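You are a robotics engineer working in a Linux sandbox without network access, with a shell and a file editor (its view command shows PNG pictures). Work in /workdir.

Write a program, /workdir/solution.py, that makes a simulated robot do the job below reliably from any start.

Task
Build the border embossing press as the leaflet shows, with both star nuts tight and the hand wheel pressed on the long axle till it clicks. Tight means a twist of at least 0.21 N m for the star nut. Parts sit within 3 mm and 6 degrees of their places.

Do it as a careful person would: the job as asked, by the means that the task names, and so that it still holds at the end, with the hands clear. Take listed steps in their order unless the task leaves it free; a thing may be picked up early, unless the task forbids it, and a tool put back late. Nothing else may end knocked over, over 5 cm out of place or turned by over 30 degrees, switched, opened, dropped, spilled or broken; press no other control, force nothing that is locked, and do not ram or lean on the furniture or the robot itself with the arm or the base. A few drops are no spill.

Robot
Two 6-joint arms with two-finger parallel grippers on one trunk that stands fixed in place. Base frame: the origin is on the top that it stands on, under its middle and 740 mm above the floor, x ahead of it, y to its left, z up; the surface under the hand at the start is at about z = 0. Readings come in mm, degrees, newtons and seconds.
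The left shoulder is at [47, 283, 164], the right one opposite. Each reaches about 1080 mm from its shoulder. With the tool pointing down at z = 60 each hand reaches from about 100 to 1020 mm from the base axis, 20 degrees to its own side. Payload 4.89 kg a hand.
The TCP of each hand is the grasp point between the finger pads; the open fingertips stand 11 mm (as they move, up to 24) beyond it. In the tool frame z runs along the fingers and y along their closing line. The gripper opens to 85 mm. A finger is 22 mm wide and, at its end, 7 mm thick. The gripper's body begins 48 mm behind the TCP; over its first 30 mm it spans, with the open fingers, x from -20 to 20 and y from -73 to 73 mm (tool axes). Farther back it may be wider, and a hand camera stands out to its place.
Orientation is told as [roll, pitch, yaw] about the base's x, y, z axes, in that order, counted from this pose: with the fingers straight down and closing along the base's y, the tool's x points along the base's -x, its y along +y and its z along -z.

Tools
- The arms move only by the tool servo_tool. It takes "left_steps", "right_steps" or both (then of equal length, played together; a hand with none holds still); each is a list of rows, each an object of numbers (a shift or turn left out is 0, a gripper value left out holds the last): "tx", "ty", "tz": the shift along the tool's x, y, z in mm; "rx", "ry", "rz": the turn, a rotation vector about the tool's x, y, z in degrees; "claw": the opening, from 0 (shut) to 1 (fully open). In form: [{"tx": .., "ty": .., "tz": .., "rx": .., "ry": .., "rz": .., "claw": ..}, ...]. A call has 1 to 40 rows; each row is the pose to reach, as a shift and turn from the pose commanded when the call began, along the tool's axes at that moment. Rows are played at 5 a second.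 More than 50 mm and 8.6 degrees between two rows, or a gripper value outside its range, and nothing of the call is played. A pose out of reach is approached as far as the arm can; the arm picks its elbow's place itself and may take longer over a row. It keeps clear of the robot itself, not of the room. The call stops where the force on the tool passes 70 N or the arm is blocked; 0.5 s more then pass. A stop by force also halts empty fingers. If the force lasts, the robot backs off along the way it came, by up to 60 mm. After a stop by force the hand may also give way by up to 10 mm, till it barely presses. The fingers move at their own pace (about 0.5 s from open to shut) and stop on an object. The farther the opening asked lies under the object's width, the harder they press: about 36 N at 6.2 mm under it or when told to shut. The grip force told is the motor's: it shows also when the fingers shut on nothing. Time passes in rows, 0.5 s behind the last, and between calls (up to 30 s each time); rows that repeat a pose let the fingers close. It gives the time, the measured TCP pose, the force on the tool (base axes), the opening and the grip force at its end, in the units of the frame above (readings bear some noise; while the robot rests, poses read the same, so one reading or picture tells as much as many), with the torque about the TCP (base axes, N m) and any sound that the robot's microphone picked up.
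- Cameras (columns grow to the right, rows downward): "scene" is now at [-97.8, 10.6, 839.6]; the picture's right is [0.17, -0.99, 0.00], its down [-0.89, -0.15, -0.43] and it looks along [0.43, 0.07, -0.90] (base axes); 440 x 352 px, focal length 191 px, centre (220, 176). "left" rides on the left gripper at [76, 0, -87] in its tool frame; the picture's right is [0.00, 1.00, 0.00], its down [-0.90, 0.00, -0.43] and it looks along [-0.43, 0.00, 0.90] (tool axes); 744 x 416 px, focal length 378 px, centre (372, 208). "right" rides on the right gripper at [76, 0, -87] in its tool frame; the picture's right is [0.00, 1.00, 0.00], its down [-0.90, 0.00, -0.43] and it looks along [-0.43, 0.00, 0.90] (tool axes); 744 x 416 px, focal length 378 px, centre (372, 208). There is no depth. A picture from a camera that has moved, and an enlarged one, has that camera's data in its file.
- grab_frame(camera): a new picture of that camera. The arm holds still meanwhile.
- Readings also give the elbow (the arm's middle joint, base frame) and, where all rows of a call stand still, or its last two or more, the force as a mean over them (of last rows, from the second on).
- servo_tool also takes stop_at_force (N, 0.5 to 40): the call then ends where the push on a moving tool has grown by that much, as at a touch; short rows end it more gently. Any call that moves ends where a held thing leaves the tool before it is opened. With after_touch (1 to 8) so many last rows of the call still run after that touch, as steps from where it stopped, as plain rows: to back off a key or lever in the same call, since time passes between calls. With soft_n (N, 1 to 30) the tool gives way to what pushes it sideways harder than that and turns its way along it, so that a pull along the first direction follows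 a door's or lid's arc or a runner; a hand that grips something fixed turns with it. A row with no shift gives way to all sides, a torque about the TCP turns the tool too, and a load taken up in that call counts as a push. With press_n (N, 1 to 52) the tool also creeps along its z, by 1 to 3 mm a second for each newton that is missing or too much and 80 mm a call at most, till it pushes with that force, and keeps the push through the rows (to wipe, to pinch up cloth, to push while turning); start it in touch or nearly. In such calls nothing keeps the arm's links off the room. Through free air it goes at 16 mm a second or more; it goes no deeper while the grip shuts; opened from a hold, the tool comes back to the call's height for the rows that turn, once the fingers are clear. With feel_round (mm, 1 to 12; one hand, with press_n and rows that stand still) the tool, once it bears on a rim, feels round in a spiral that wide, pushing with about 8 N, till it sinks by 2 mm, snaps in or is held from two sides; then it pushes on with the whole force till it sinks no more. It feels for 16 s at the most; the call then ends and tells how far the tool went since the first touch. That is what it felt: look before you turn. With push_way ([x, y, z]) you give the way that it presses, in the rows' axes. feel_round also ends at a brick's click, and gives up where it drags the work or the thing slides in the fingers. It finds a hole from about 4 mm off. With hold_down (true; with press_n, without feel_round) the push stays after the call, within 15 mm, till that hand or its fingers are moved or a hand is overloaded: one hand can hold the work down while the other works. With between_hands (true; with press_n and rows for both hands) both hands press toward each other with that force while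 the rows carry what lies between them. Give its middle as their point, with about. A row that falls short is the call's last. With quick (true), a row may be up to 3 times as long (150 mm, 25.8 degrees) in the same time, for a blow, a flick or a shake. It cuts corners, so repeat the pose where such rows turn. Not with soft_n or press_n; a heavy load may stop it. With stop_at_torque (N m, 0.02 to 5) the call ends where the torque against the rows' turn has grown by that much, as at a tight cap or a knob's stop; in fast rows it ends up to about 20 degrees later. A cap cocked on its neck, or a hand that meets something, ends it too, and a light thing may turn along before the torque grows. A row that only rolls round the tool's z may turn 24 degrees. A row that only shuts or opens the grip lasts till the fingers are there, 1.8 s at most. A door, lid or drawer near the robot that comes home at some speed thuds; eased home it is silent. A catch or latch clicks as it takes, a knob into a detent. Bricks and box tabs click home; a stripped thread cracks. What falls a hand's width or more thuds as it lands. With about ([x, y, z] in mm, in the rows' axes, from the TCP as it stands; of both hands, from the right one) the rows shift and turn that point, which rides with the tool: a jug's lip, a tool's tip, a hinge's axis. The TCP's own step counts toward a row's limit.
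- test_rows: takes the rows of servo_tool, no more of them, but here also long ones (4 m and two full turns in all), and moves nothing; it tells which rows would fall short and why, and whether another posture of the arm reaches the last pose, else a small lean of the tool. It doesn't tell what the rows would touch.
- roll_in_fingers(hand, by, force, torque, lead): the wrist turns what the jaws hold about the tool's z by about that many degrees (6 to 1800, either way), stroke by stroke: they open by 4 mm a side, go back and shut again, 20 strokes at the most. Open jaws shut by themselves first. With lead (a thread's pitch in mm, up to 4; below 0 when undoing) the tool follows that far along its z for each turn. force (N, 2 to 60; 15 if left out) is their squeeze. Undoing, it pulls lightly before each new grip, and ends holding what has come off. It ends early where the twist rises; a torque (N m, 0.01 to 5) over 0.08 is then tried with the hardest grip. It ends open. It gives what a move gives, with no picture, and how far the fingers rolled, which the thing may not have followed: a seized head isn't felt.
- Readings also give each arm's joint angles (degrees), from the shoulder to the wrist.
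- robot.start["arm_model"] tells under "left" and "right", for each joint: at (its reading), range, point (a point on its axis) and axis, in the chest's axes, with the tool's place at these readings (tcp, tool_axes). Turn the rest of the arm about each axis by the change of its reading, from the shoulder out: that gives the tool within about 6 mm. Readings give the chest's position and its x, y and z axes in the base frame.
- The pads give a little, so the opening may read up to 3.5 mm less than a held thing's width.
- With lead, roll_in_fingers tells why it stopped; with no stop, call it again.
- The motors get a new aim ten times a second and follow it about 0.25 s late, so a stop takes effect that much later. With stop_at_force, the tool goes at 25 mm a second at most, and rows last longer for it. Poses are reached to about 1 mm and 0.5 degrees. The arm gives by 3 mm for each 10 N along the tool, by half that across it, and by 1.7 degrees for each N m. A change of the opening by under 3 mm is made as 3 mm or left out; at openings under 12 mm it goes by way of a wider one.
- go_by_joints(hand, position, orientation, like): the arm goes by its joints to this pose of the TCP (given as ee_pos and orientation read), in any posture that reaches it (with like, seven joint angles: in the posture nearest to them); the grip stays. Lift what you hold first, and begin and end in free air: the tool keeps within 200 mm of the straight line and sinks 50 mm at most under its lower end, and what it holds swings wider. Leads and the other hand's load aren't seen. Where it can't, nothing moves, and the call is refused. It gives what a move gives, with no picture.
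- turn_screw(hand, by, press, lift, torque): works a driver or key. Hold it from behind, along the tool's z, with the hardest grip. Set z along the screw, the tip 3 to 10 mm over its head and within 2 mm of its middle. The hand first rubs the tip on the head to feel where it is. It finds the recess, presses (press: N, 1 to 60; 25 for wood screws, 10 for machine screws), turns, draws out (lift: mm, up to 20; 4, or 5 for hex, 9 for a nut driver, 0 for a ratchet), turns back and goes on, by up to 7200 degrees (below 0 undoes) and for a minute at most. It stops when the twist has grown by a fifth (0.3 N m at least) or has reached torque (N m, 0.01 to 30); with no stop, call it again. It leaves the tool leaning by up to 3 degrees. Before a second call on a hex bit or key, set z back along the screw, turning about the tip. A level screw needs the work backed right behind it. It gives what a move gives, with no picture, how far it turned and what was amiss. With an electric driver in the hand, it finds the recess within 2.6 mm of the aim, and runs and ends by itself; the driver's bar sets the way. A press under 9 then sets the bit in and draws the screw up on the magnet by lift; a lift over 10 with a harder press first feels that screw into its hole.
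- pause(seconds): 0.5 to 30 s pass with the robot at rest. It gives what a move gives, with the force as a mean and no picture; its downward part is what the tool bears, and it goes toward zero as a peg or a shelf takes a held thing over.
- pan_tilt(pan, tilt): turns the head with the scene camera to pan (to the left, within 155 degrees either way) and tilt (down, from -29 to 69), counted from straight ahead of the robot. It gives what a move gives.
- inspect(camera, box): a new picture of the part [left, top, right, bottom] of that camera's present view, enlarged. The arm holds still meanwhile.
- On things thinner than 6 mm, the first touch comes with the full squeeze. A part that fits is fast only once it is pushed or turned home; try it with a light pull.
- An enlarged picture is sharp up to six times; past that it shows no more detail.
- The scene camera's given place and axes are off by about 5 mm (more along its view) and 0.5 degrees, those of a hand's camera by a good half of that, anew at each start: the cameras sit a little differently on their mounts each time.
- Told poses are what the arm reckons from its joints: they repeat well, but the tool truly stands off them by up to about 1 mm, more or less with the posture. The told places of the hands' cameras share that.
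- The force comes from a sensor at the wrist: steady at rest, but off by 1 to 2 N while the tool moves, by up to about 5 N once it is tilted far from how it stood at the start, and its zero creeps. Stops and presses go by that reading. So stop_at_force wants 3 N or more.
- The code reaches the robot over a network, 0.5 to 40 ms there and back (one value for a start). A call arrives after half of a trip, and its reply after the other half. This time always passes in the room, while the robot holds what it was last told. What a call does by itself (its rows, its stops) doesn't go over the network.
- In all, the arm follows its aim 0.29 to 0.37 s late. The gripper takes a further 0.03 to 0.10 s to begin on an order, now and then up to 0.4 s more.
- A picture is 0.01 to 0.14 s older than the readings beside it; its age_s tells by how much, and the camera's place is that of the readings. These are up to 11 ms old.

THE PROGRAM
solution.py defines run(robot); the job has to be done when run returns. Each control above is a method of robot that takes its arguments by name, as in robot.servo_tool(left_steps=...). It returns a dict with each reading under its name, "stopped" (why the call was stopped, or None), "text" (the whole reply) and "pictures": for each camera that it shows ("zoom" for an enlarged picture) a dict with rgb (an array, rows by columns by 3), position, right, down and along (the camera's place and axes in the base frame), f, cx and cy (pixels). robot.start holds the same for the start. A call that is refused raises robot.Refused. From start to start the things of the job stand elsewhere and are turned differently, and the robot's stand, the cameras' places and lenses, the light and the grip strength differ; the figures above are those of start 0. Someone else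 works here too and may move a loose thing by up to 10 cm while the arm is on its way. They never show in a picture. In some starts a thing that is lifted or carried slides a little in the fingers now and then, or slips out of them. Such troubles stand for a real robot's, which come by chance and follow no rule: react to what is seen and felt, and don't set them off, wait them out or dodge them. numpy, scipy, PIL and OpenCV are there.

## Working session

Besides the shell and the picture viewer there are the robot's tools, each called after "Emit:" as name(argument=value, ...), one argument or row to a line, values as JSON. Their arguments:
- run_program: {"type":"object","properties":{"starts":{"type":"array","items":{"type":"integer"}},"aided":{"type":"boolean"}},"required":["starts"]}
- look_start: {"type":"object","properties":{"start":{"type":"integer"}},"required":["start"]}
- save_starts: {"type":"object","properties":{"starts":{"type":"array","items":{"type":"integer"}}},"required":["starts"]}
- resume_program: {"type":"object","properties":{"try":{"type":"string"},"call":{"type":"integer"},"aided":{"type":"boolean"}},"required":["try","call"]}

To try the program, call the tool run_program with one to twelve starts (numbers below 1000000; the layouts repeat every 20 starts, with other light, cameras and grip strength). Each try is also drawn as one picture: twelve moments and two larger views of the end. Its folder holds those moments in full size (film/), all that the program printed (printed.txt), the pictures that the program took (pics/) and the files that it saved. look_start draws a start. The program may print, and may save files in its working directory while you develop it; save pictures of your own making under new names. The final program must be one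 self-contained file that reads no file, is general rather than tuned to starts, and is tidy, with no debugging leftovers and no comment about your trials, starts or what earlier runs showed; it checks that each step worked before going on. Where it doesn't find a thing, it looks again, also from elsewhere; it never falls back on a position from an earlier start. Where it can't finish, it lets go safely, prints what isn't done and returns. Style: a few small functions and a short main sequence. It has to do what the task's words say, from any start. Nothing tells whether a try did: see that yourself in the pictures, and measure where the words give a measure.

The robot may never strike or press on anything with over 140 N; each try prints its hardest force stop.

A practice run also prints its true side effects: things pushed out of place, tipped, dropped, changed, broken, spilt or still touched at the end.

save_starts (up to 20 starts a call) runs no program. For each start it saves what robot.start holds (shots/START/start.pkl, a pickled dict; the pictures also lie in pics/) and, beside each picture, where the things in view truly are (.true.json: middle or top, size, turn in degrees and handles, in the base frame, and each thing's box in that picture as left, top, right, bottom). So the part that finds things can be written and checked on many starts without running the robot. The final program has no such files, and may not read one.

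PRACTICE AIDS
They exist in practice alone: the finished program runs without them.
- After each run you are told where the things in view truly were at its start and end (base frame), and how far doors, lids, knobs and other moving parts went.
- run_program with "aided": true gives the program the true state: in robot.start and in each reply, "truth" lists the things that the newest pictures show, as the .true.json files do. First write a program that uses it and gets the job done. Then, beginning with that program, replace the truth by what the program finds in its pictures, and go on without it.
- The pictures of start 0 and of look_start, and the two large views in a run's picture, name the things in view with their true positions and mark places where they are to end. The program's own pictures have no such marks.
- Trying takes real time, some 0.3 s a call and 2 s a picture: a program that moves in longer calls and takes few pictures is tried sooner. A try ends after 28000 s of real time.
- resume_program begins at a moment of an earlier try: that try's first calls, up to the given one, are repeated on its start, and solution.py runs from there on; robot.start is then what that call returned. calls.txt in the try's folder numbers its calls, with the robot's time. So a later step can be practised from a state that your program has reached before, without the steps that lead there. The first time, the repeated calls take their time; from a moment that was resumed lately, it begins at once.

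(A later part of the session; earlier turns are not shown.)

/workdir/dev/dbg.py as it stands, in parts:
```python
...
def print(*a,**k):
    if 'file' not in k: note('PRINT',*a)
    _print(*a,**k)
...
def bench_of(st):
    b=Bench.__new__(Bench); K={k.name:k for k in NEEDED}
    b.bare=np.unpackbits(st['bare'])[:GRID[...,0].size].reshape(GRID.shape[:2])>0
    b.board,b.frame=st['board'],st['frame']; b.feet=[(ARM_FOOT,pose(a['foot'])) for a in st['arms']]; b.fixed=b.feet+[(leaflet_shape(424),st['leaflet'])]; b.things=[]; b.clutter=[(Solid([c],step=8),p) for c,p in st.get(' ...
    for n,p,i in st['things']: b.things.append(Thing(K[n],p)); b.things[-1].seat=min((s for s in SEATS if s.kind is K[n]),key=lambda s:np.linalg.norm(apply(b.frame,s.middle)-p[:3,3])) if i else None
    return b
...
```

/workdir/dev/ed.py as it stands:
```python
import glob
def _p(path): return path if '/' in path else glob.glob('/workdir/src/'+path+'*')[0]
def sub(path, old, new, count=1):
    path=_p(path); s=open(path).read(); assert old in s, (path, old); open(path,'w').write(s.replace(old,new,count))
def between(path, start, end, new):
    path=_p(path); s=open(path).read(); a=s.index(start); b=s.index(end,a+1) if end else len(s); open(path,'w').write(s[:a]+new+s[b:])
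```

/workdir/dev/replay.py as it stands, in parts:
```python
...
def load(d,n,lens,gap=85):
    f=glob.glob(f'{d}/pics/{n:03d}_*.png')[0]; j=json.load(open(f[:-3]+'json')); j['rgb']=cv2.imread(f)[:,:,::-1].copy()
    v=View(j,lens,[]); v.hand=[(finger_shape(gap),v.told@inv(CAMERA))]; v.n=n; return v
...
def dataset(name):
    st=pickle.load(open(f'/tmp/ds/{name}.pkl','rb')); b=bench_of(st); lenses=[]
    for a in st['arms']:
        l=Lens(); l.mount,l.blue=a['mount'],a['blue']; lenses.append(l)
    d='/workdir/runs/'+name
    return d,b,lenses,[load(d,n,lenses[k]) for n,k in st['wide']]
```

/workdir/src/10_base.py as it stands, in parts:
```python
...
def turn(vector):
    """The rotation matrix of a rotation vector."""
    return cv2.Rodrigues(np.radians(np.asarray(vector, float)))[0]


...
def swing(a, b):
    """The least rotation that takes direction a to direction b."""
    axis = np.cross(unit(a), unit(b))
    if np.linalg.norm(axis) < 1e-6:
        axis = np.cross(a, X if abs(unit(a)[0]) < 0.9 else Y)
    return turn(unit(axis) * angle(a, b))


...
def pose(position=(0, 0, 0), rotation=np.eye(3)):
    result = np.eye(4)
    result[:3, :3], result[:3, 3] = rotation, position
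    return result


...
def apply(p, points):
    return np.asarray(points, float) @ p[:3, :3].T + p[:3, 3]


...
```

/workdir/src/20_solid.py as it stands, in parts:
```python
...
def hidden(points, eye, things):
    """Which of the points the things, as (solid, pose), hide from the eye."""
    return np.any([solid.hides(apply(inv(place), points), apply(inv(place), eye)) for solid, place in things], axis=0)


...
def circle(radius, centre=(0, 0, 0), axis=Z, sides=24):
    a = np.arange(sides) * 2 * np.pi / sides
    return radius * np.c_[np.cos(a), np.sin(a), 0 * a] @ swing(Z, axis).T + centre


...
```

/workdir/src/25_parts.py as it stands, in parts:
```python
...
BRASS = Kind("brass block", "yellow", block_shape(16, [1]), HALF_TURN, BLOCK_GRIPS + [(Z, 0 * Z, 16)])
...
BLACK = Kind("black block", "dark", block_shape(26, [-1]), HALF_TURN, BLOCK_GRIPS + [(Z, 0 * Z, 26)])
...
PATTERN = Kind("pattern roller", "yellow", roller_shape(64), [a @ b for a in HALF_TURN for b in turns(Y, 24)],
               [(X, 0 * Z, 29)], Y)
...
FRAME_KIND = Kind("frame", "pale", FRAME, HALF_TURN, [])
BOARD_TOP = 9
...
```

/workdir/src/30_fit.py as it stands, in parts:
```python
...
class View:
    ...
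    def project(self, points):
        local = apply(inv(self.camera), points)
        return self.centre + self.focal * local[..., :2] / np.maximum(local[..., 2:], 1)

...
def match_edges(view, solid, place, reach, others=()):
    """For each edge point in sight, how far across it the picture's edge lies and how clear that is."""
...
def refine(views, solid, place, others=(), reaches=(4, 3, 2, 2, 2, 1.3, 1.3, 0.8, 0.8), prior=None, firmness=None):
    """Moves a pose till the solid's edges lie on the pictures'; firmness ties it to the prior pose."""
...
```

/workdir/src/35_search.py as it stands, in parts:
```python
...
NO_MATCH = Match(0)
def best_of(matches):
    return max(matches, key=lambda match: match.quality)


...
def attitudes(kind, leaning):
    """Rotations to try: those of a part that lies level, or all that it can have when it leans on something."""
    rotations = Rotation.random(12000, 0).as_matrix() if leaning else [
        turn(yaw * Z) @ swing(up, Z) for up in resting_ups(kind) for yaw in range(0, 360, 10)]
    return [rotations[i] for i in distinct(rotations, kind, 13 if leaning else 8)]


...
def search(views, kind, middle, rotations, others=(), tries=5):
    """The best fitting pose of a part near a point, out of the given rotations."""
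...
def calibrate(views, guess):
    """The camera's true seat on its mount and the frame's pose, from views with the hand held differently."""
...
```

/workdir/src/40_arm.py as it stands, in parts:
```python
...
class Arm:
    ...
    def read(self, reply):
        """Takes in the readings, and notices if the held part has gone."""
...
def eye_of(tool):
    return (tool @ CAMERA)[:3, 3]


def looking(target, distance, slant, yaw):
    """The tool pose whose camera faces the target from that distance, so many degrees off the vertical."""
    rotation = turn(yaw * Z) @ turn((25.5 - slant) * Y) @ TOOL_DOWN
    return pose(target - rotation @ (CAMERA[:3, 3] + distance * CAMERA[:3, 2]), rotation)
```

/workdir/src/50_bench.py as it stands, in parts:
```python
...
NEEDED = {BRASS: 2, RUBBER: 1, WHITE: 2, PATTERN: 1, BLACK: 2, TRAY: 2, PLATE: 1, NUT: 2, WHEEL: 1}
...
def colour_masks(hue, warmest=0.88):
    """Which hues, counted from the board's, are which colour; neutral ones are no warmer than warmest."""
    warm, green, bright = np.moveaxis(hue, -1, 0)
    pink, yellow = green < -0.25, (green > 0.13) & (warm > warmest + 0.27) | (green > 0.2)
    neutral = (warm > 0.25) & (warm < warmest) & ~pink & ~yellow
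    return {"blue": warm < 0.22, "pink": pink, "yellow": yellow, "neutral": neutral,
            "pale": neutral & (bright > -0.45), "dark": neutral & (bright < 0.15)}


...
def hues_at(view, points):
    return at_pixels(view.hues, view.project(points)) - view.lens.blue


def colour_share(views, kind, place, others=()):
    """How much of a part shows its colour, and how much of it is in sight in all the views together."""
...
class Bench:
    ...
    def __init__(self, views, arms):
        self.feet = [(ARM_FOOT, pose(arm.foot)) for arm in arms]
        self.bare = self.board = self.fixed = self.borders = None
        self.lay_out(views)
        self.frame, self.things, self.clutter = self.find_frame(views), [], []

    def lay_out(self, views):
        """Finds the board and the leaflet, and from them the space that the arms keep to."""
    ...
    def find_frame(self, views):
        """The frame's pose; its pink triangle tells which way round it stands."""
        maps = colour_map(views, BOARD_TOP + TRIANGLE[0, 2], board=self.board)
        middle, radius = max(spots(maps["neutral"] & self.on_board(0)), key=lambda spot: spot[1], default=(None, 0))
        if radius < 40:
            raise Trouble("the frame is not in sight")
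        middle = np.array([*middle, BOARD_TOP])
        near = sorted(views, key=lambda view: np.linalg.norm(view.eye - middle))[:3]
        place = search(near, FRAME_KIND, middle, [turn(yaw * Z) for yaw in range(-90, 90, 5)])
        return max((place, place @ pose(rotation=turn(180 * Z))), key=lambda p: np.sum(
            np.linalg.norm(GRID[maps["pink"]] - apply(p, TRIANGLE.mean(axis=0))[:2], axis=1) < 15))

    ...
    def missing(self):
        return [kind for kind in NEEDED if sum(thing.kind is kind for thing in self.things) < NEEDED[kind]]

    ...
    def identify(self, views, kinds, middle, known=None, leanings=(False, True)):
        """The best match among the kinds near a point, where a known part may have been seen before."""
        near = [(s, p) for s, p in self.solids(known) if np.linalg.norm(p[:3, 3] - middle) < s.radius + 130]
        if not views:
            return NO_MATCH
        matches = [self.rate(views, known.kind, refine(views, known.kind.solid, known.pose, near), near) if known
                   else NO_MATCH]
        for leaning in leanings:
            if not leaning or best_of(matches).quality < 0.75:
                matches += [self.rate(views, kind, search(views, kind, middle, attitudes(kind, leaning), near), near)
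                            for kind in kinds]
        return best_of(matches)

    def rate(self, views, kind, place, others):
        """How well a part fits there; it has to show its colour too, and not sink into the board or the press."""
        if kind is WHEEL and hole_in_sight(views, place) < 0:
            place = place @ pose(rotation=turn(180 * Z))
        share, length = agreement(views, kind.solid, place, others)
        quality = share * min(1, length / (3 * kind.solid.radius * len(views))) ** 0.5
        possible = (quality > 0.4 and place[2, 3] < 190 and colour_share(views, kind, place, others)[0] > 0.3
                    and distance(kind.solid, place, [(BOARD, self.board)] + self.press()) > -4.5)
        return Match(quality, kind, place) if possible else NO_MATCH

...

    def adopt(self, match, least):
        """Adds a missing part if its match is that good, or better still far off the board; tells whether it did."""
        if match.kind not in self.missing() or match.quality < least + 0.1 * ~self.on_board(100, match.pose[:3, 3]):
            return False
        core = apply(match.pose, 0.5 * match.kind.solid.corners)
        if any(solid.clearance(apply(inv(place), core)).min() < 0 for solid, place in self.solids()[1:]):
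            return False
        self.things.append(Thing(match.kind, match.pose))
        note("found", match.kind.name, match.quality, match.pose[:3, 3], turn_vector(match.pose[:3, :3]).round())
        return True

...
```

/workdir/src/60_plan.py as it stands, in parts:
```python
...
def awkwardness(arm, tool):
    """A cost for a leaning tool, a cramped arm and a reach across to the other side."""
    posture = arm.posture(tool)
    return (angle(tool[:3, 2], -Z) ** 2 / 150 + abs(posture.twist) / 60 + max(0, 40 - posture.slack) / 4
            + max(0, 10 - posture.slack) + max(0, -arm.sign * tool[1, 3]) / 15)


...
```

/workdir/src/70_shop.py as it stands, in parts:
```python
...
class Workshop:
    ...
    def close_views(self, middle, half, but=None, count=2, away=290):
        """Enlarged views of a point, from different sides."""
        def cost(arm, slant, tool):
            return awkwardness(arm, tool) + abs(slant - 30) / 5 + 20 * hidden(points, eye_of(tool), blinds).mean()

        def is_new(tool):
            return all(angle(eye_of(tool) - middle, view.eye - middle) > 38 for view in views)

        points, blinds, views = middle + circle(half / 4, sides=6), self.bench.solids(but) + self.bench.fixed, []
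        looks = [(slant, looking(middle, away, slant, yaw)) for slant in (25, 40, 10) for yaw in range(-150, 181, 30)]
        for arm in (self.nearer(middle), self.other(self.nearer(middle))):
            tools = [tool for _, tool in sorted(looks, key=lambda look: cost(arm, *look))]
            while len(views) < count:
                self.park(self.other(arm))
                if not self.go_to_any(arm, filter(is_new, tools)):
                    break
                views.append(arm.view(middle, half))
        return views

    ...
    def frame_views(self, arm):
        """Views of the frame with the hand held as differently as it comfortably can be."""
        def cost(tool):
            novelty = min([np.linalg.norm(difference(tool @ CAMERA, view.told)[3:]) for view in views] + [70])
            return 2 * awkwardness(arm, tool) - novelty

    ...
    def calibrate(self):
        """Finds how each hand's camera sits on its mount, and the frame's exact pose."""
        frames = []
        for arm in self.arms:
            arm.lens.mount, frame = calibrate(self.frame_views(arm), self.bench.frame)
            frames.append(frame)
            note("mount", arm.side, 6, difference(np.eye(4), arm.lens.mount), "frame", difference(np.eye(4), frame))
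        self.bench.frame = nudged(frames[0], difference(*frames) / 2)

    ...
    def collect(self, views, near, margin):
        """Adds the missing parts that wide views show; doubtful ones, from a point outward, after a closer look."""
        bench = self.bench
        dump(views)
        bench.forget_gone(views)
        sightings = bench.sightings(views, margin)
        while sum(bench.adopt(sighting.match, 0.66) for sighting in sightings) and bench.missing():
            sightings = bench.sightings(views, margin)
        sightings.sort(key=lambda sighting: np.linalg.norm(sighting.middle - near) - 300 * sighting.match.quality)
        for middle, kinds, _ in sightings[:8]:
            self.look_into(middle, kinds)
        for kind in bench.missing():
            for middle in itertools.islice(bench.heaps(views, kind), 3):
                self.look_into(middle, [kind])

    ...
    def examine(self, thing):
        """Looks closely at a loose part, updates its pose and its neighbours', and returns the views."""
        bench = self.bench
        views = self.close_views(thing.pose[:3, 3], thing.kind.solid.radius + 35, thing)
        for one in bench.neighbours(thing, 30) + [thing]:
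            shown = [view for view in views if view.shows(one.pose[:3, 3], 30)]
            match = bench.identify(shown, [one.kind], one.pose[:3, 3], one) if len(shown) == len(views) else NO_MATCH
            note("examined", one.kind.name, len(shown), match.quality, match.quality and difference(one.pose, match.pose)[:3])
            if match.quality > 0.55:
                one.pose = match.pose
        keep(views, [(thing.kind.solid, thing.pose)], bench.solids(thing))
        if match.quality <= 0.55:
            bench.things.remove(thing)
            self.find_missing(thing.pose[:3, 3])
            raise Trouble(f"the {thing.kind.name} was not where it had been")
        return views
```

```bash
cd /workdir && cat > /tmp/t11.py <<'E'
import pickle,numpy as np,collections
R=pickle.load(open('/tmp/conf0.pkl','rb'))+pickle.load(open('/tmp/conf1.pkl','rb'))
G=collections.defaultdict(list)
for run,kind,tag,res in R:
    for k,v in res.items():
        if k!=kind: G[kind,k,tag].append((*v,*res[kind][:2]))
for key in sorted(G):
    a=np.array(G[key]); 
    print(f"true {key[0]:15}as {key[1]:15}{key[2]:6}n={len(a):3} q max {a[:,0].max():.2f} med {np.median(a[:,0]):.2f}  dq min {(a[:,4]-a[:,0]).min():.2f}  evid max {a[:,1].max():.0f} dE min {(a[:,5]-a[:,1]).min():.0f} colour max {a[:,2].max():.2f}")
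E
python /tmp/t11.py
```

```text
true black block    as rubber roller  close n= 54 q max 0.40 med 0.29  dq min 0.36  evid max 2 dE min 61 colour max 0.76
true black block    as rubber roller  wide  n= 55 q max 0.42 med 0.31  dq min 0.23  evid max 8 dE min 36 colour max 0.83
true black block    as star nut       close n= 54 q max 0.54 med 0.41  dq min 0.28  evid max 15 dE min 46 colour max 1.00
true black block    as star nut       wide  n= 55 q max 0.50 med 0.41  dq min 0.17  evid max 12 dE min 32 colour max 1.00
true black block    as white block    close n= 54 q max 0.67 med 0.55  dq min 0.15  evid max 63 dE min 15 colour max 0.89
true black block    as white block    wide  n= 55 q max 0.60 med 0.51  dq min 0.12  evid max 50 dE min 10 colour max 0.74
true brass block    as pattern roller close n= 59 q max 0.67 med 0.35  dq min -0.04  evid max 92 dE min -55 colour max 0.76
true brass block    as pattern roller wide  n= 62 q max 0.63 med 0.40  dq min 0.03  evid max 68 dE min -27 colour max 0.93
true feed tray      as white block    close n= 57 q max 0.43 med 0.32  dq min 0.17  evid max 7 dE min 60 colour max 1.00
true feed tray      as white block    wide  n= 60 q max 0.64 med 0.34  dq min 0.09  evid max 49 dE min 27 colour max 1.00
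true hand wheel     as top plate      close n=  4 q max 0.63 med 0.61  dq min 0.15  evid max 79 dE min -0 colour max 0.29
true hand wheel     as top plate      wide  n=  4 q max 0.59 med 0.58  dq min 0.05  evid max 77 dE min -31 colour max 0.28
true pattern roller as brass block    close n= 28 q max 0.65 med 0.59  dq min 0.03  evid max 46 dE min 44 colour max 1.00
true pattern roller as brass block    wide  n= 28 q max 0.64 med 0.56  dq min -0.04  evid max 41 dE min 22 colour max 1.00
true rubber roller  as black block    close n= 29 q max 0.46 med 0.38  dq min 0.23  evid max 10 dE min 88 colour max 1.00
true rubber roller  as black block    wide  n= 30 q max 0.58 med 0.47  dq min 0.08  evid max 30 dE min 58 colour max 1.00
true rubber roller  as star nut       close n= 29 q max 0.34 med 0.26  dq min 0.32  evid max -7 dE min 101 colour max 1.00
true rubber roller  as star nut       wide  n= 30 q max 0.42 med 0.34  dq min 0.24  evid max 2 dE min 85 colour max 1.00
true star nut       as black block    close n= 57 q max 0.57 med 0.43  dq min 0.25  evid max 36 dE min 23 colour max 0.88
true star nut       as black block    wide  n= 62 q max 0.57 med 0.46  dq min 0.08  evid max 33 dE min 2 colour max 0.96
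true star nut       as rubber roller  close n= 57 q max 0.45 med 0.30  dq min 0.38  evid max 13 dE min 43 colour max 0.56
true star nut       as rubber roller  wide  n= 62 q max 0.42 med 0.32  dq min 0.18  evid max 10 dE min 19 colour max 0.84
true top plate      as hand wheel     close n=  5 q max 0.26 med 0.18  dq min 0.61  evid max -32 dE min 235 colour max 1.00
true top plate      as hand wheel     wide  n=  4 q max 0.27 med 0.24  dq min 0.44  evid max -23 dE min 116 colour max 1.00
true white block    as black block    close n= 58 q max 0.87 med 0.82  dq min 0.05  evid max 116 dE min 13 colour max 0.15
true white block    as black block    wide  n= 60 q max 0.85 med 0.72  dq min 0.00  evid max 99 dE min 2 colour max 0.22
true white block    as feed tray      close n= 58 q max 0.54 med 0.41  dq min 0.31  evid max 48 dE min 62 colour max 0.68
true white block    as feed tray      wide  n= 60 q max 0.53 med 0.39  dq min 0.21  evid max 44 dE min 31 colour max 0.76
```

```bash
cd /workdir && cat > /tmp/t12.py <<'E'
exec(open('/workdir/dev/replay.py').read())
R=pickle.load(open('/tmp/conf0.pkl','rb'))+pickle.load(open('/tmp/conf1.pkl','rb'))
for run,kind,tag,res in R:
    if kind=='brass block' and res['pattern roller'][0]>0.46: print(run,tag,np.round(res['brass block'],2),np.round(res['pattern roller'],2))
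a=np.array([res['pattern roller'] for run,kind,tag,res in R if kind=='brass block']); print(np.percentile(a[:,2],(50,90,95)))
R=pickle.load(open('/tmp/col0.pkl','rb'))+pickle.load(open('/tmp/col1.pkl','rb'))
d,b,L,wide=dataset('046_start154'); v=load(d,388,L[1]); p=refine([v],BLACK.solid,pose((224.9,-440,13.1),turn(15*Z)))
h=hues_at(v,apply(p,BLACK.solid.inside)); print('388',np.percentile(h,(5,25,50,75,95),axis=0).round(2).T)
def new(h,lim,top):
    m=colour_masks(h); return np.mean((m['neutral']|~(m['blue']|m['pink']|m['yellow'])&(h[:,2]<lim))&(h[:,2]<top))
for lim,top in ((-9,0.15),(-0.25,0.15),(-0.1,0.15),(-0.25,0.25),(-0.1,0.25),(-0.25,0.3)):
    print(lim,top,'388',new(h,lim,top).round(2),*[(k,np.percentile([new(r['hues'],lim,top) for r in R if r['kind']==k and r['q']>0.55],q).round(2)) for k,q in (('black block',(0,2)),('star nut',(0,2)),('white block',(98,100)),('feed tray',(98,100)),('brass block',(100,)))])
E
OMP_NUM_THREADS=1 python /tmp/t12.py
```

```text
045_start149 wide [ 0.74 58.5   0.99 -4.23] [  0.5   22.17   0.49 -75.76]
046_start153 close [  0.91 115.85   0.92   0.12] [  0.47  15.62   0.41 -70.56]
046_start153 close [ 0.63 36.84  1.    4.89] [ 0.67 91.87  0.76 -0.69]
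046_start153 wide [ 0.66 40.72  0.98  3.32] [ 0.63 67.68  0.78 -0.61]
044_start138 wide [ 0.74 74.15  0.92 -0.25] [  0.5   24.08   0.67 -54.44]
[0.53433642 0.6882716  0.73263889]
388 [[ 0.55  0.56  0.59  0.91  0.95]
 [-0.03 -0.02 -0.01  0.03  0.05]
 [-0.65 -0.51  0.11  0.28  0.3 ]]
-9 0.15 388 0.17 ('black block', array([0.43, 0.61])) ('star nut', array([0.49, 0.5 ])) ('white block', array([0.19, 0.23])) ('feed tray', array([0.24, 0.41])) ('brass block', array([0.09]))
-0.25 0.15 388 0.51 ('black block', array([0.45, 0.69])) ('star nut', array([0.5 , 0.51])) ('white block', array([0.19, 0.23])) ('feed tray', array([0.24, 0.41])) ('brass block', array([0.27]))
-0.1 0.15 388 0.51 ('black block', array([0.45, 0.69])) ('star nut', array([0.5 , 0.51])) ('white block', array([0.19, 0.23])) ('feed tray', array([0.24, 0.41])) ('brass block', array([0.29]))
-0.25 0.25 388 0.53 ('black block', array([0.67, 0.78])) ('star nut', array([0.51, 0.53])) ('white block', array([0.27, 0.28])) ('feed tray', array([0.32, 0.45])) ('brass block', array([0.27]))
-0.1 0.25 388 0.53 ('black block', array([0.67, 0.78])) ('star nut', array([0.51, 0.53])) ('white block', array([0.27, 0.28])) ('feed tray', array([0.32, 0.45])) ('brass block', array([0.29]))
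-0.25 0.3 388 0.94 ('black block', array([0.75, 0.92])) ('star nut', array([0.53, 0.64])) ('white block', array([0.34, 0.36])) ('feed tray', array([0.37, 0.45])) ('brass block', array([0.27]))
```

```bash
cd /workdir && grep -n "note(\|keep(\|dump(\|# dev" src/*.py | cut -c1-170; sed -n 1,60p dev/mock.py; grep -h "  frame " runs/044_*/log.txt | head -3
```

```text
src/50_bench.py:176:        note("frame", difference(self.frame, new.pose), new.quality, old.quality)
src/50_bench.py:187:            note("  frame", difference(self.frame, seen), agreement([view], FRAME, seen, others))
src/50_bench.py:285:                note("gone", thing.kind.name, thing.pose[:3, 3], share, seen)
src/50_bench.py:309:        note("found", match.kind.name, match.quality, match.pose[:3, 3], turn_vector(match.pose[:3, :3]).round())
src/50_bench.py:339:            note("  heap", points[close].mean(axis=0), len(close), len(points))
src/70_shop.py:109:            note("mount", arm.side, 6, difference(np.eye(4), arm.lens.mount), "frame", difference(np.eye(4), frame))
src/70_shop.py:130:        dump(views)
src/70_shop.py:147:            note("doubt", middle, [k.name for k in kinds], match.quality)
src/70_shop.py:159:        dump(views)
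src/70_shop.py:176:                note("missing", [k.name for k in self.bench.missing()])
src/70_shop.py:186:            note("examined", one.kind.name, len(shown), match.quality, match.quality and difference(one.pose, match.pose)[:3])
src/70_shop.py:189:        keep(views, [(thing.kind.solid, thing.pose)], bench.solids(thing))
src/80_build.py:61:        note("hover", plan.arm.side, plan.grasp.width, plan.grasp.hold[:3, 3], turn_vector(plan.tool[:3, :3] @ TOOL_DOWN).round(), plan.opening, differ
src/80_build.py:62:        keep([view], [(kind.solid, match.pose)], others)
src/80_build.py:73:        note("down", difference(tool, arm.pose), arm.force, arm.stopped)
src/80_build.py:78:        note("shut", arm.gap, arm.force)
src/80_build.py:100:        note("released", difference(way[-1], arm.aim)[:3]) if abs(difference(way[-1], arm.aim)).max() > 5 else None
src/80_build.py:117:        note("set down", difference(goal, arm.part_pose()), arm.force)
src/80_build.py:136:                note("pushed", arm.side, by, difference(tool, arm.pose), arm.force, arm.stopped)
src/80_build.py:188:        note("  part", difference(guess, match.pose), [agreement([v], kind.solid, match.pose, others) for v in views])
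src/80_build.py:189:        keep(views, [(FRAME, self.bench.frame), (kind.solid, match.pose)], others)
src/80_build.py:210:            note("  error", error, difference(arm.part_pose(), goal))
src/80_build.py:223:            note("in", aside, difference(goal, arm.part_pose()), arm.force)
src/80_build.py:267:            note("rolled", turns_left, difference(upright, arm.pose), arm.stopped)
src/80_build.py:289:                note("press", arm.force, arm.sounds)
src/80_build.py:304:        note("check", thing.kind.name, error, seated) if abs(error).max() < 30 else None
src/80_build.py:310:        dump(views)
src/80_build.py:316:            note("review", thing.kind.name, share, length / solid.radius / len(views)) if length > 2 * solid.radius * len(views) else None
src/80_build.py:387:        save(self, len(SEATS) - len(self.open_seats()))  # dev
src/80_build.py:400:                note("TRACE", trace(fault))
src/80_build.py:418:    robot = Counted(robot)  # dev
src/80_build.py:420:    resume(builder)  # dev
import sys,glob,pickle,time,os
os.makedirs('/tmp/mock',exist_ok=True); os.chdir('/tmp/mock')
for f in sorted(glob.glob('/workdir/src/*.py'))+['/workdir/dev/dbg.py']: exec(compile(open(f).read(),f,'exec'))
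print=_print
def note(*a): _print(*[np.round(x,2).tolist() if isinstance(x,np.ndarray) else round(float(x),2) if isinstance(x,(float,np.floating)) else x for x in a])
np.set_printoptions(precision=1,suppress=True,linewidth=170)
class Mock:
    class Refused(Exception): pass
    def __init__(s): s.start=pickle.load(open('/workdir/shots/0/start.pkl','rb'))
    def test_rows(s,**k): return {'text':''}
def shop(path):
    w=Builder(Mock()); restore(w,glob.glob('/workdir/runs/'+path)[0]); _B[0]=w
    for a in w.arms: a.pose=a.aim=pose((400,a.sign*500,340),TOOL_DOWN)
    return w
def load_views(path):
    d=pickle.load(open(glob.glob('/workdir/runs/'+path)[0],'rb')); vs=[]
    for v in d['views']:
        t=v['told']; pic=dict(right=t[:3,0],down=t[:3,1],along=t[:3,2],position=t[:3,3],f=v['focal'],cx=v['centre'][0]+.5,cy=v['centre'][1]+.5,rgb=cv2.imdecode(v['png'],1))
        L=Lens(); L.mount,L.blue=v['mount'],v['blue']; vs.append(View(pic,L,[(finger_shape(85),v['tool'])]))
    return bench_of(d['state']),vs
def draw(view,things,others=(),col=(0,255,0),im=None):
    if im is None: im=view.rgb[:,:,::-1].copy()
    for s,p in things:
        for u,v in view.project(visible_edges(view,s,p,others)[0]): cv2.circle(im,(int(u*16),int(v*16)),10,col,-1,cv2.LINE_AA,4)
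    return im
def grid(ims,cols,out='/workdir/view/a.png',scale=1):
    ims=list(ims)+[ims[0]*0]*(-len(ims)%cols); M=np.vstack([np.hstack(ims[i:i+cols]) for i in range(0,len(ims),cols)])
    cv2.imwrite(out,cv2.resize(M,None,fx=scale,fy=scale,interpolation=cv2.INTER_AREA))
def desc(t): return f'{t[:3,3].round()} point {t[:3,2].round(2).tolist()} y {t[:3,1].round(2).tolist()}'
import json
def pic_views(run,calls,st):
    """views of the pictures taken at these call numbers"""
    d=glob.glob('/workdir/runs/'+run)[0]; fs=sorted(glob.glob(d+'/pics/*.json'),key=lambda f:int(os.path.basename(f).split('_')[0]))
    fs=[f for f in fs if not os.path.basename(f).startswith('000') and 'true' not in f]
    cs=[int(l.split()[0]) for l in open(d+'/calls.txt') if l.split()[-1] in('inspect','grab_frame')]
    out=[]
    for c,f in zip(cs[-len(fs):],fs):
        if c in calls:
            p=json.load(open(f)); p['rgb']=cv2.imread(f[:-4]+'png')[:,:,::-1].copy(); out.append(p)
    return out
def as_view(p,arm,gap=85):
    v=View(p,arm.lens,[]); v.hand=[(finger_shape(gap),v.told@inv(CAMERA))]; return v
[123]   frame [-1.0, -0.3, 0.8, -0.1, 0.1, 0.0] [0.79, 1026.03]
[123]   frame [0.2, 0.2, 0.4, 0.0, 0.1, -0.0] [0.86, 232.39]
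[128]   frame [-0.9, -0.5, 0.5, -0.1, 0.1, 0.0] [0.8, 1025.73]
```

```bash
cd /workdir && cat > /tmp/e.py <<'E'
exec(open('/workdir/dev/ed.py').read())
sub('50','''    neutral = (warm > 0.25) & (warm < warmest) & ~pink & ~yellow
    return {"blue": warm < 0.22, "pink": pink, "yellow": yellow, "neutral": neutral,
            "pale": neutral & (bright > -0.45), "dark": neutral & (bright < 0.15)}''','''    plain = (warm > 0.25) & ~pink & ~yellow
    neutral = plain & (warm < warmest)
    return {"blue": warm < 0.22, "pink": pink, "yellow": yellow, "neutral": neutral,
            "pale": neutral & (bright > -0.45), "dark": neutral & (bright < 0.15) | plain & (bright < -0.25)}''')
sub('50','''                            for kind in kinds]
        return best_of(matches)
''','''                            for kind in kinds]
        best = best_of(matches)
        if best.kind is BRASS and best.quality < 0.8:  # a piece of the roller's pattern can pass for a block
            place = search(views, PATTERN, best.pose[:3, 3], attitudes(PATTERN, False), near)
            if (roller := self.rate(views, PATTERN, place, near)).quality > 0.5:
                return roller if PATTERN in kinds else NO_MATCH
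        return best
''')
sub('50','''        possible = (quality > 0.4 and place[2, 3] < 190 and colour_share(views, kind, place, others)[0] > 0.3
''','''        possible = (quality > 0.4 and place[2, 3] < 190
                    and colour_share(views, kind, place, others)[0] > (0.3 if kind.colour == "dark" else 0.45)
''')
sub('50','''        self.frame, self.things, self.clutter = self.find_frame(views), [], []
''','''        self.frame, self.things, self.clutter = self.find_frame(views), [], []
        self.doubts = []  # places where a close look didn't show the part that was expected
''')
sub('50','''        place = search(near, FRAME_KIND, middle, [turn(yaw * Z) for yaw in range(-90, 90, 5)])
''','''        place = search(near, FRAME_KIND, middle, [turn(yaw * Z) for yaw in range(-90, 90, 5)])
        place = pose((*place[:2, 3], BOARD_TOP), swing(place[:3, 2], Z) @ place[:3, :3])
''')
sub('50','''    def adopt(self, match, least):''','''    def is_doubted(self, point):
        return any(np.linalg.norm(point - doubt) < 15 for doubt in self.doubts)

    def adopt(self, match, least):''')
sub('70','''        while sum(bench.adopt(sighting.match, 0.66) for sighting in sightings) and bench.missing():
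''','''        while sum(bench.adopt(one.match, 0.66) for one in sightings if not bench.is_doubted(one.middle)):
            if not bench.missing():
                return
''')
sub('70','''            bench.things.remove(thing)
''','''            bench.things.remove(thing)
            bench.doubts.append(thing.pose[:3, 3])
''')
sub('70','''            arm.lens.mount, frame = calibrate(self.frame_views(arm), self.bench.frame)
''','''            views, frame = self.frame_views(arm), self.bench.frame
            for _ in range(2):
                arm.lens.mount, frame = calibrate(views, frame)
''')
sub('70','''        def cost(arm, slant, tool):
            return awkwardness(arm, tool) + abs(slant - 30) / 5 + 20 * hidden(points, eye_of(tool), blinds).mean()
''','''        def cost(arm, drawback, tool):
            return drawback + awkwardness(arm, tool) + 20 * hidden(points, eye_of(tool), blinds).mean()
''')
sub('70','''        looks = [(slant, looking(middle, away, slant, yaw)) for slant in (25, 40, 10) for yaw in range(-150, 181, 30)]
''','''        looks = [(abs(slant - 30) / 5 + more / 4, looking(middle, away + more, slant, yaw))
                 for more in (0, 120) for slant in (25, 40, 10) for yaw in range(-150, 181, 30)]
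''')
sub('/workdir/dev/dbg.py',"b.things=[];","b.things=[]; b.doubts=[];")
E
python /tmp/e.py; sed -n '/def collect/,/def look_into/p' src/70*; cat > /tmp/t13.py <<'E'
import re,glob,numpy as np,collections
S=collections.defaultdict(list)
for f in sorted(glob.glob('/workdir/runs/04[0-4]_*/log.txt')+glob.glob('/workdir/runs/03[5-9]_*/log.txt')):
    run=f.split('/')[-2]
    for l in open(f):
        n=l.split()[0]
        if m:=re.search(r'  frame \[.*\] \[([\d.]+), ([\d.]+)\]',l):
            if float(m[2])>150: S['frame'].append((float(m[1]),run,n))
        elif m:=re.search(r'examined (\w+ \w+) \d ([\d.]+)',l): S['examined '+m[1]].append((float(m[2]),run,n))
        elif m:=re.search(r'review (\w+ \w+) ([\d.]+) ([\d.]+)',l):
            if float(m[3])>3: S['review '+m[1]].append((float(m[2]),run,n))
        elif ' hover ' in l: S['hover'].append((float(l.split()[-1]) if re.match(r'[\d.]+$',l.split()[-1]) else 9,run,n))
        elif m:=re.search(r'  part \[.*?\] \[\[([\d.]+), ([\d.]+)\], \[([\d.]+), ([\d.]+)\]\]',l):
            a,b,c,d=map(float,m.groups()); S['part'].append((round((a*b+c*d)/(b+d+1e-9),2),run,n))
for k in sorted(S):
    v=sorted(S[k]); print(k,len(v),'p50',v[len(v)//2][0],[(a,b[4:].replace('start',''),c) for a,b,c in v[:5]])
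E
python /tmp/t13.py; grep -h " hover " runs/044_start130/log.txt | head -2
```

```text
    def collect(self, views, near, margin):
        """Adds the missing parts that wide views show; doubtful ones, from a point outward, after a closer look."""
        bench = self.bench
        dump(views)
        bench.forget_gone(views)
        sightings = bench.sightings(views, margin)
        while sum(bench.adopt(one.match, 0.66) for one in sightings if not bench.is_doubted(one.middle)):
            if not bench.missing():
                return
            sightings = bench.sightings(views, margin)
        sightings.sort(key=lambda sighting: np.linalg.norm(sighting.middle - near) - 300 * sighting.match.quality)
        for middle, kinds, _ in sightings[:8]:
            self.look_into(middle, kinds)
        for kind in bench.missing():
            for middle in itertools.islice(bench.heaps(views, kind), 3):
                self.look_into(middle, [kind])

    def look_into(self, middle, kinds):
examined black block 93 p50 0.89 [(0.0, '98', '[86]'), (0.0, '138', '[102]'), (0.72, '87', '[594]'), (0.73, '87', '[641]'), (0.73, '87', '[681]')]
examined brass block 86 p50 0.91 [(0.0, '85', '[317]'), (0.0, '93', '[128]'), (0.0, '104', '[146]'), (0.0, '133', '[141]'), (0.0, '135', '[215]')]
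examined feed tray 114 p50 0.85 [(0.0, '83', '[213]'), (0.0, '85', '[508]'), (0.0, '104', '[199]'), (0.0, '108', '[320]'), (0.0, '112', '[279]')]
examined hand wheel 48 p50 0.83 [(0.0, '83', '[473]'), (0.0, '85', '[903]'), (0.0, '87', '[169]'), (0.0, '100', '[408]'), (0.0, '104', '[137]')]
examined pattern roller 39 p50 0.7 [(0.0, '83', '[80]'), (0.55, '96', '[193]'), (0.62, '87', '[459]'), (0.65, '98', '[286]'), (0.66, '111', '[408]')]
examined rubber roller 38 p50 0.72 [(0.0, '96', '[74]'), (0.0, '136', '[98]'), (0.64, '87', '[206]'), (0.66, '111', '[199]'), (0.67, '96', '[193]')]
examined star nut 114 p50 0.84 [(0.0, '61', '[470]'), (0.0, '87', '[169]'), (0.0, '96', '[642]'), (0.0, '102', '[582]'), (0.0, '104', '[137]')]
examined top plate 51 p50 0.82 [(0.0, '102', '[126]'), (0.0, '109', '[619]'), (0.0, '112', '[148]'), (0.0, '114', '[125]'), (0.0, '117', '[123]')]
examined white block 90 p50 0.91 [(0.0, '100', '[108]'), (0.0, '104', '[161]'), (0.0, '138', '[221]'), (0.7, '87', '[338]'), (0.76, '61', '[183]')]
frame 2611 p50 0.86 [(0.63, '64', '[972]'), (0.64, '64', '[782]'), (0.64, '64', '[823]'), (0.65, '64', '[924]'), (0.65, '64', '[979]')]
hover 563 p50 0.95 [(0.13, '111', '[241]'), (0.15, '104', '[140]'), (0.2, '133', '[101]'), (0.42, '114', '[636]'), (0.62, '139', '[273]')]
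part 1257 p50 0.84 [(0.34, '93', '[462]'), (0.61, '111', '[221]'), (0.61, '135', '[286]'), (0.63, '87', '[228]'), (0.63, '127', '[328]')]
review black block 21 p50 0.78 [(0.63, '85', '[806]'), (0.65, '96', '[769]'), (0.7, '96', '[678]'), (0.71, '102', '[453]'), (0.71, '111', '[642]')]
review brass block 31 p50 0.7 [(0.52, '87', '[277]'), (0.59, '114', '[243]'), (0.61, '114', '[195]'), (0.62, '117', '[202]'), (0.63, '87', '[277]')]
review feed tray 115 p50 0.8 [(0.36, '111', '[642]'), (0.68, '87', '[1028]'), (0.69, '87', '[1008]'), (0.69, '135', '[769]'), (0.71, '87', '[1008]')]
review hand wheel 28 p50 0.74 [(0.66, '87', '[1149]'), (0.67, '135', '[769]'), (0.69, '106', '[881]'), (0.7, '127', '[680]'), (0.7, '133', '[707]')]
review pattern roller 17 p50 0.63 [(0.49, '87', '[535]'), (0.49, '87', '[588]'), (0.51, '87', '[635]'), (0.53, '96', '[678]'), (0.54, '98', '[366]')]
review rubber roller 13 p50 0.71 [(0.57, '87', '[372]'), (0.59, '87', '[277]'), (0.67, '111', '[252]'), (0.7, '102', '[301]'), (0.71, '61', '[375]')]
review star nut 72 p50 0.73 [(0.62, '127', '[680]'), (0.64, '98', '[858]'), (0.64, '135', '[769]'), (0.65, '98', '[801]'), (0.65, '139', '[665]')]
review top plate 51 p50 0.72 [(0.56, '135', '[769]'), (0.6, '87', '[1008]'), (0.61, '87', '[1149]'), (0.62, '87', '[1028]'), (0.62, '127', '[680]')]
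review white block 26 p50 0.72 [(0.54, '98', '[366]'), (0.6, '102', '[453]'), (0.61, '87', '[372]'), (0.62, '87', '[588]'), (0.62, '87', '[588]')]
[89] hover left 21 [-6.0, 0.0, 22.5] [19.0, -7.0, 143.0] 37 [0.0, 0.0, 0.0, -0.2, 0.1, -0.1] 0.95
[122] hover right 21 [4.0, 0.0, 19.3] [0.0, -0.0, -79.0] 37 [0.0, -0.0, 0.2, -0.0, 0.1, -0.0] 0.96
```

```bash
cd /workdir && cat > /tmp/t14.py <<'E'
exec(open('/workdir/dev/replay.py').read())
R=pickle.load(open('/tmp/col0.pkl','rb'))+pickle.load(open('/tmp/col1.pkl','rb')); K={k.name:k for k in NEEDED}
rows=[]
for name in ('pattern roller','rubber roller'):
    rs=[r for r in R if r['kind']==name and r['tag']=='close' and r['q']>0.55]; ims=[]
    r=sorted(rs,key=lambda r:r['q'])[len(rs)//2]; d,b,L,wide=dataset(r['run'])
    for n in r['ns']:
        v=load(d,n,L[r['lens']]); pt,ac,miss,clear,w=match_edges(v,K[name].solid,r['pose'],1.2)
        im=cv2.resize(v.rgb[:,:,::-1].copy(),None,fx=3,fy=3,interpolation=cv2.INTER_CUBIC); good=np.minimum(1,clear/.5)**2*np.exp(-(miss/.5)**2)
        px=(v.project(pt)+.5)*3-.5
        for (x,y),g in zip(px,good): cv2.circle(im,(int(x*16),int(y*16)),22,(0,int(255*g),int(255*(1-g))),-1,cv2.LINE_AA,4)
        c=px.mean(axis=0).astype(int); im=cv2.getRectSubPix(im,(950,760),(float(c[0]),float(c[1]))); ims.append(im[::-1,::-1])
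    rows.append(np.hstack(ims))
cv2.imwrite('/tmp/c.png',np.vstack(rows))
E
OMP_NUM_THREADS=1 python /tmp/t14.py
```

```text
(no output)
```

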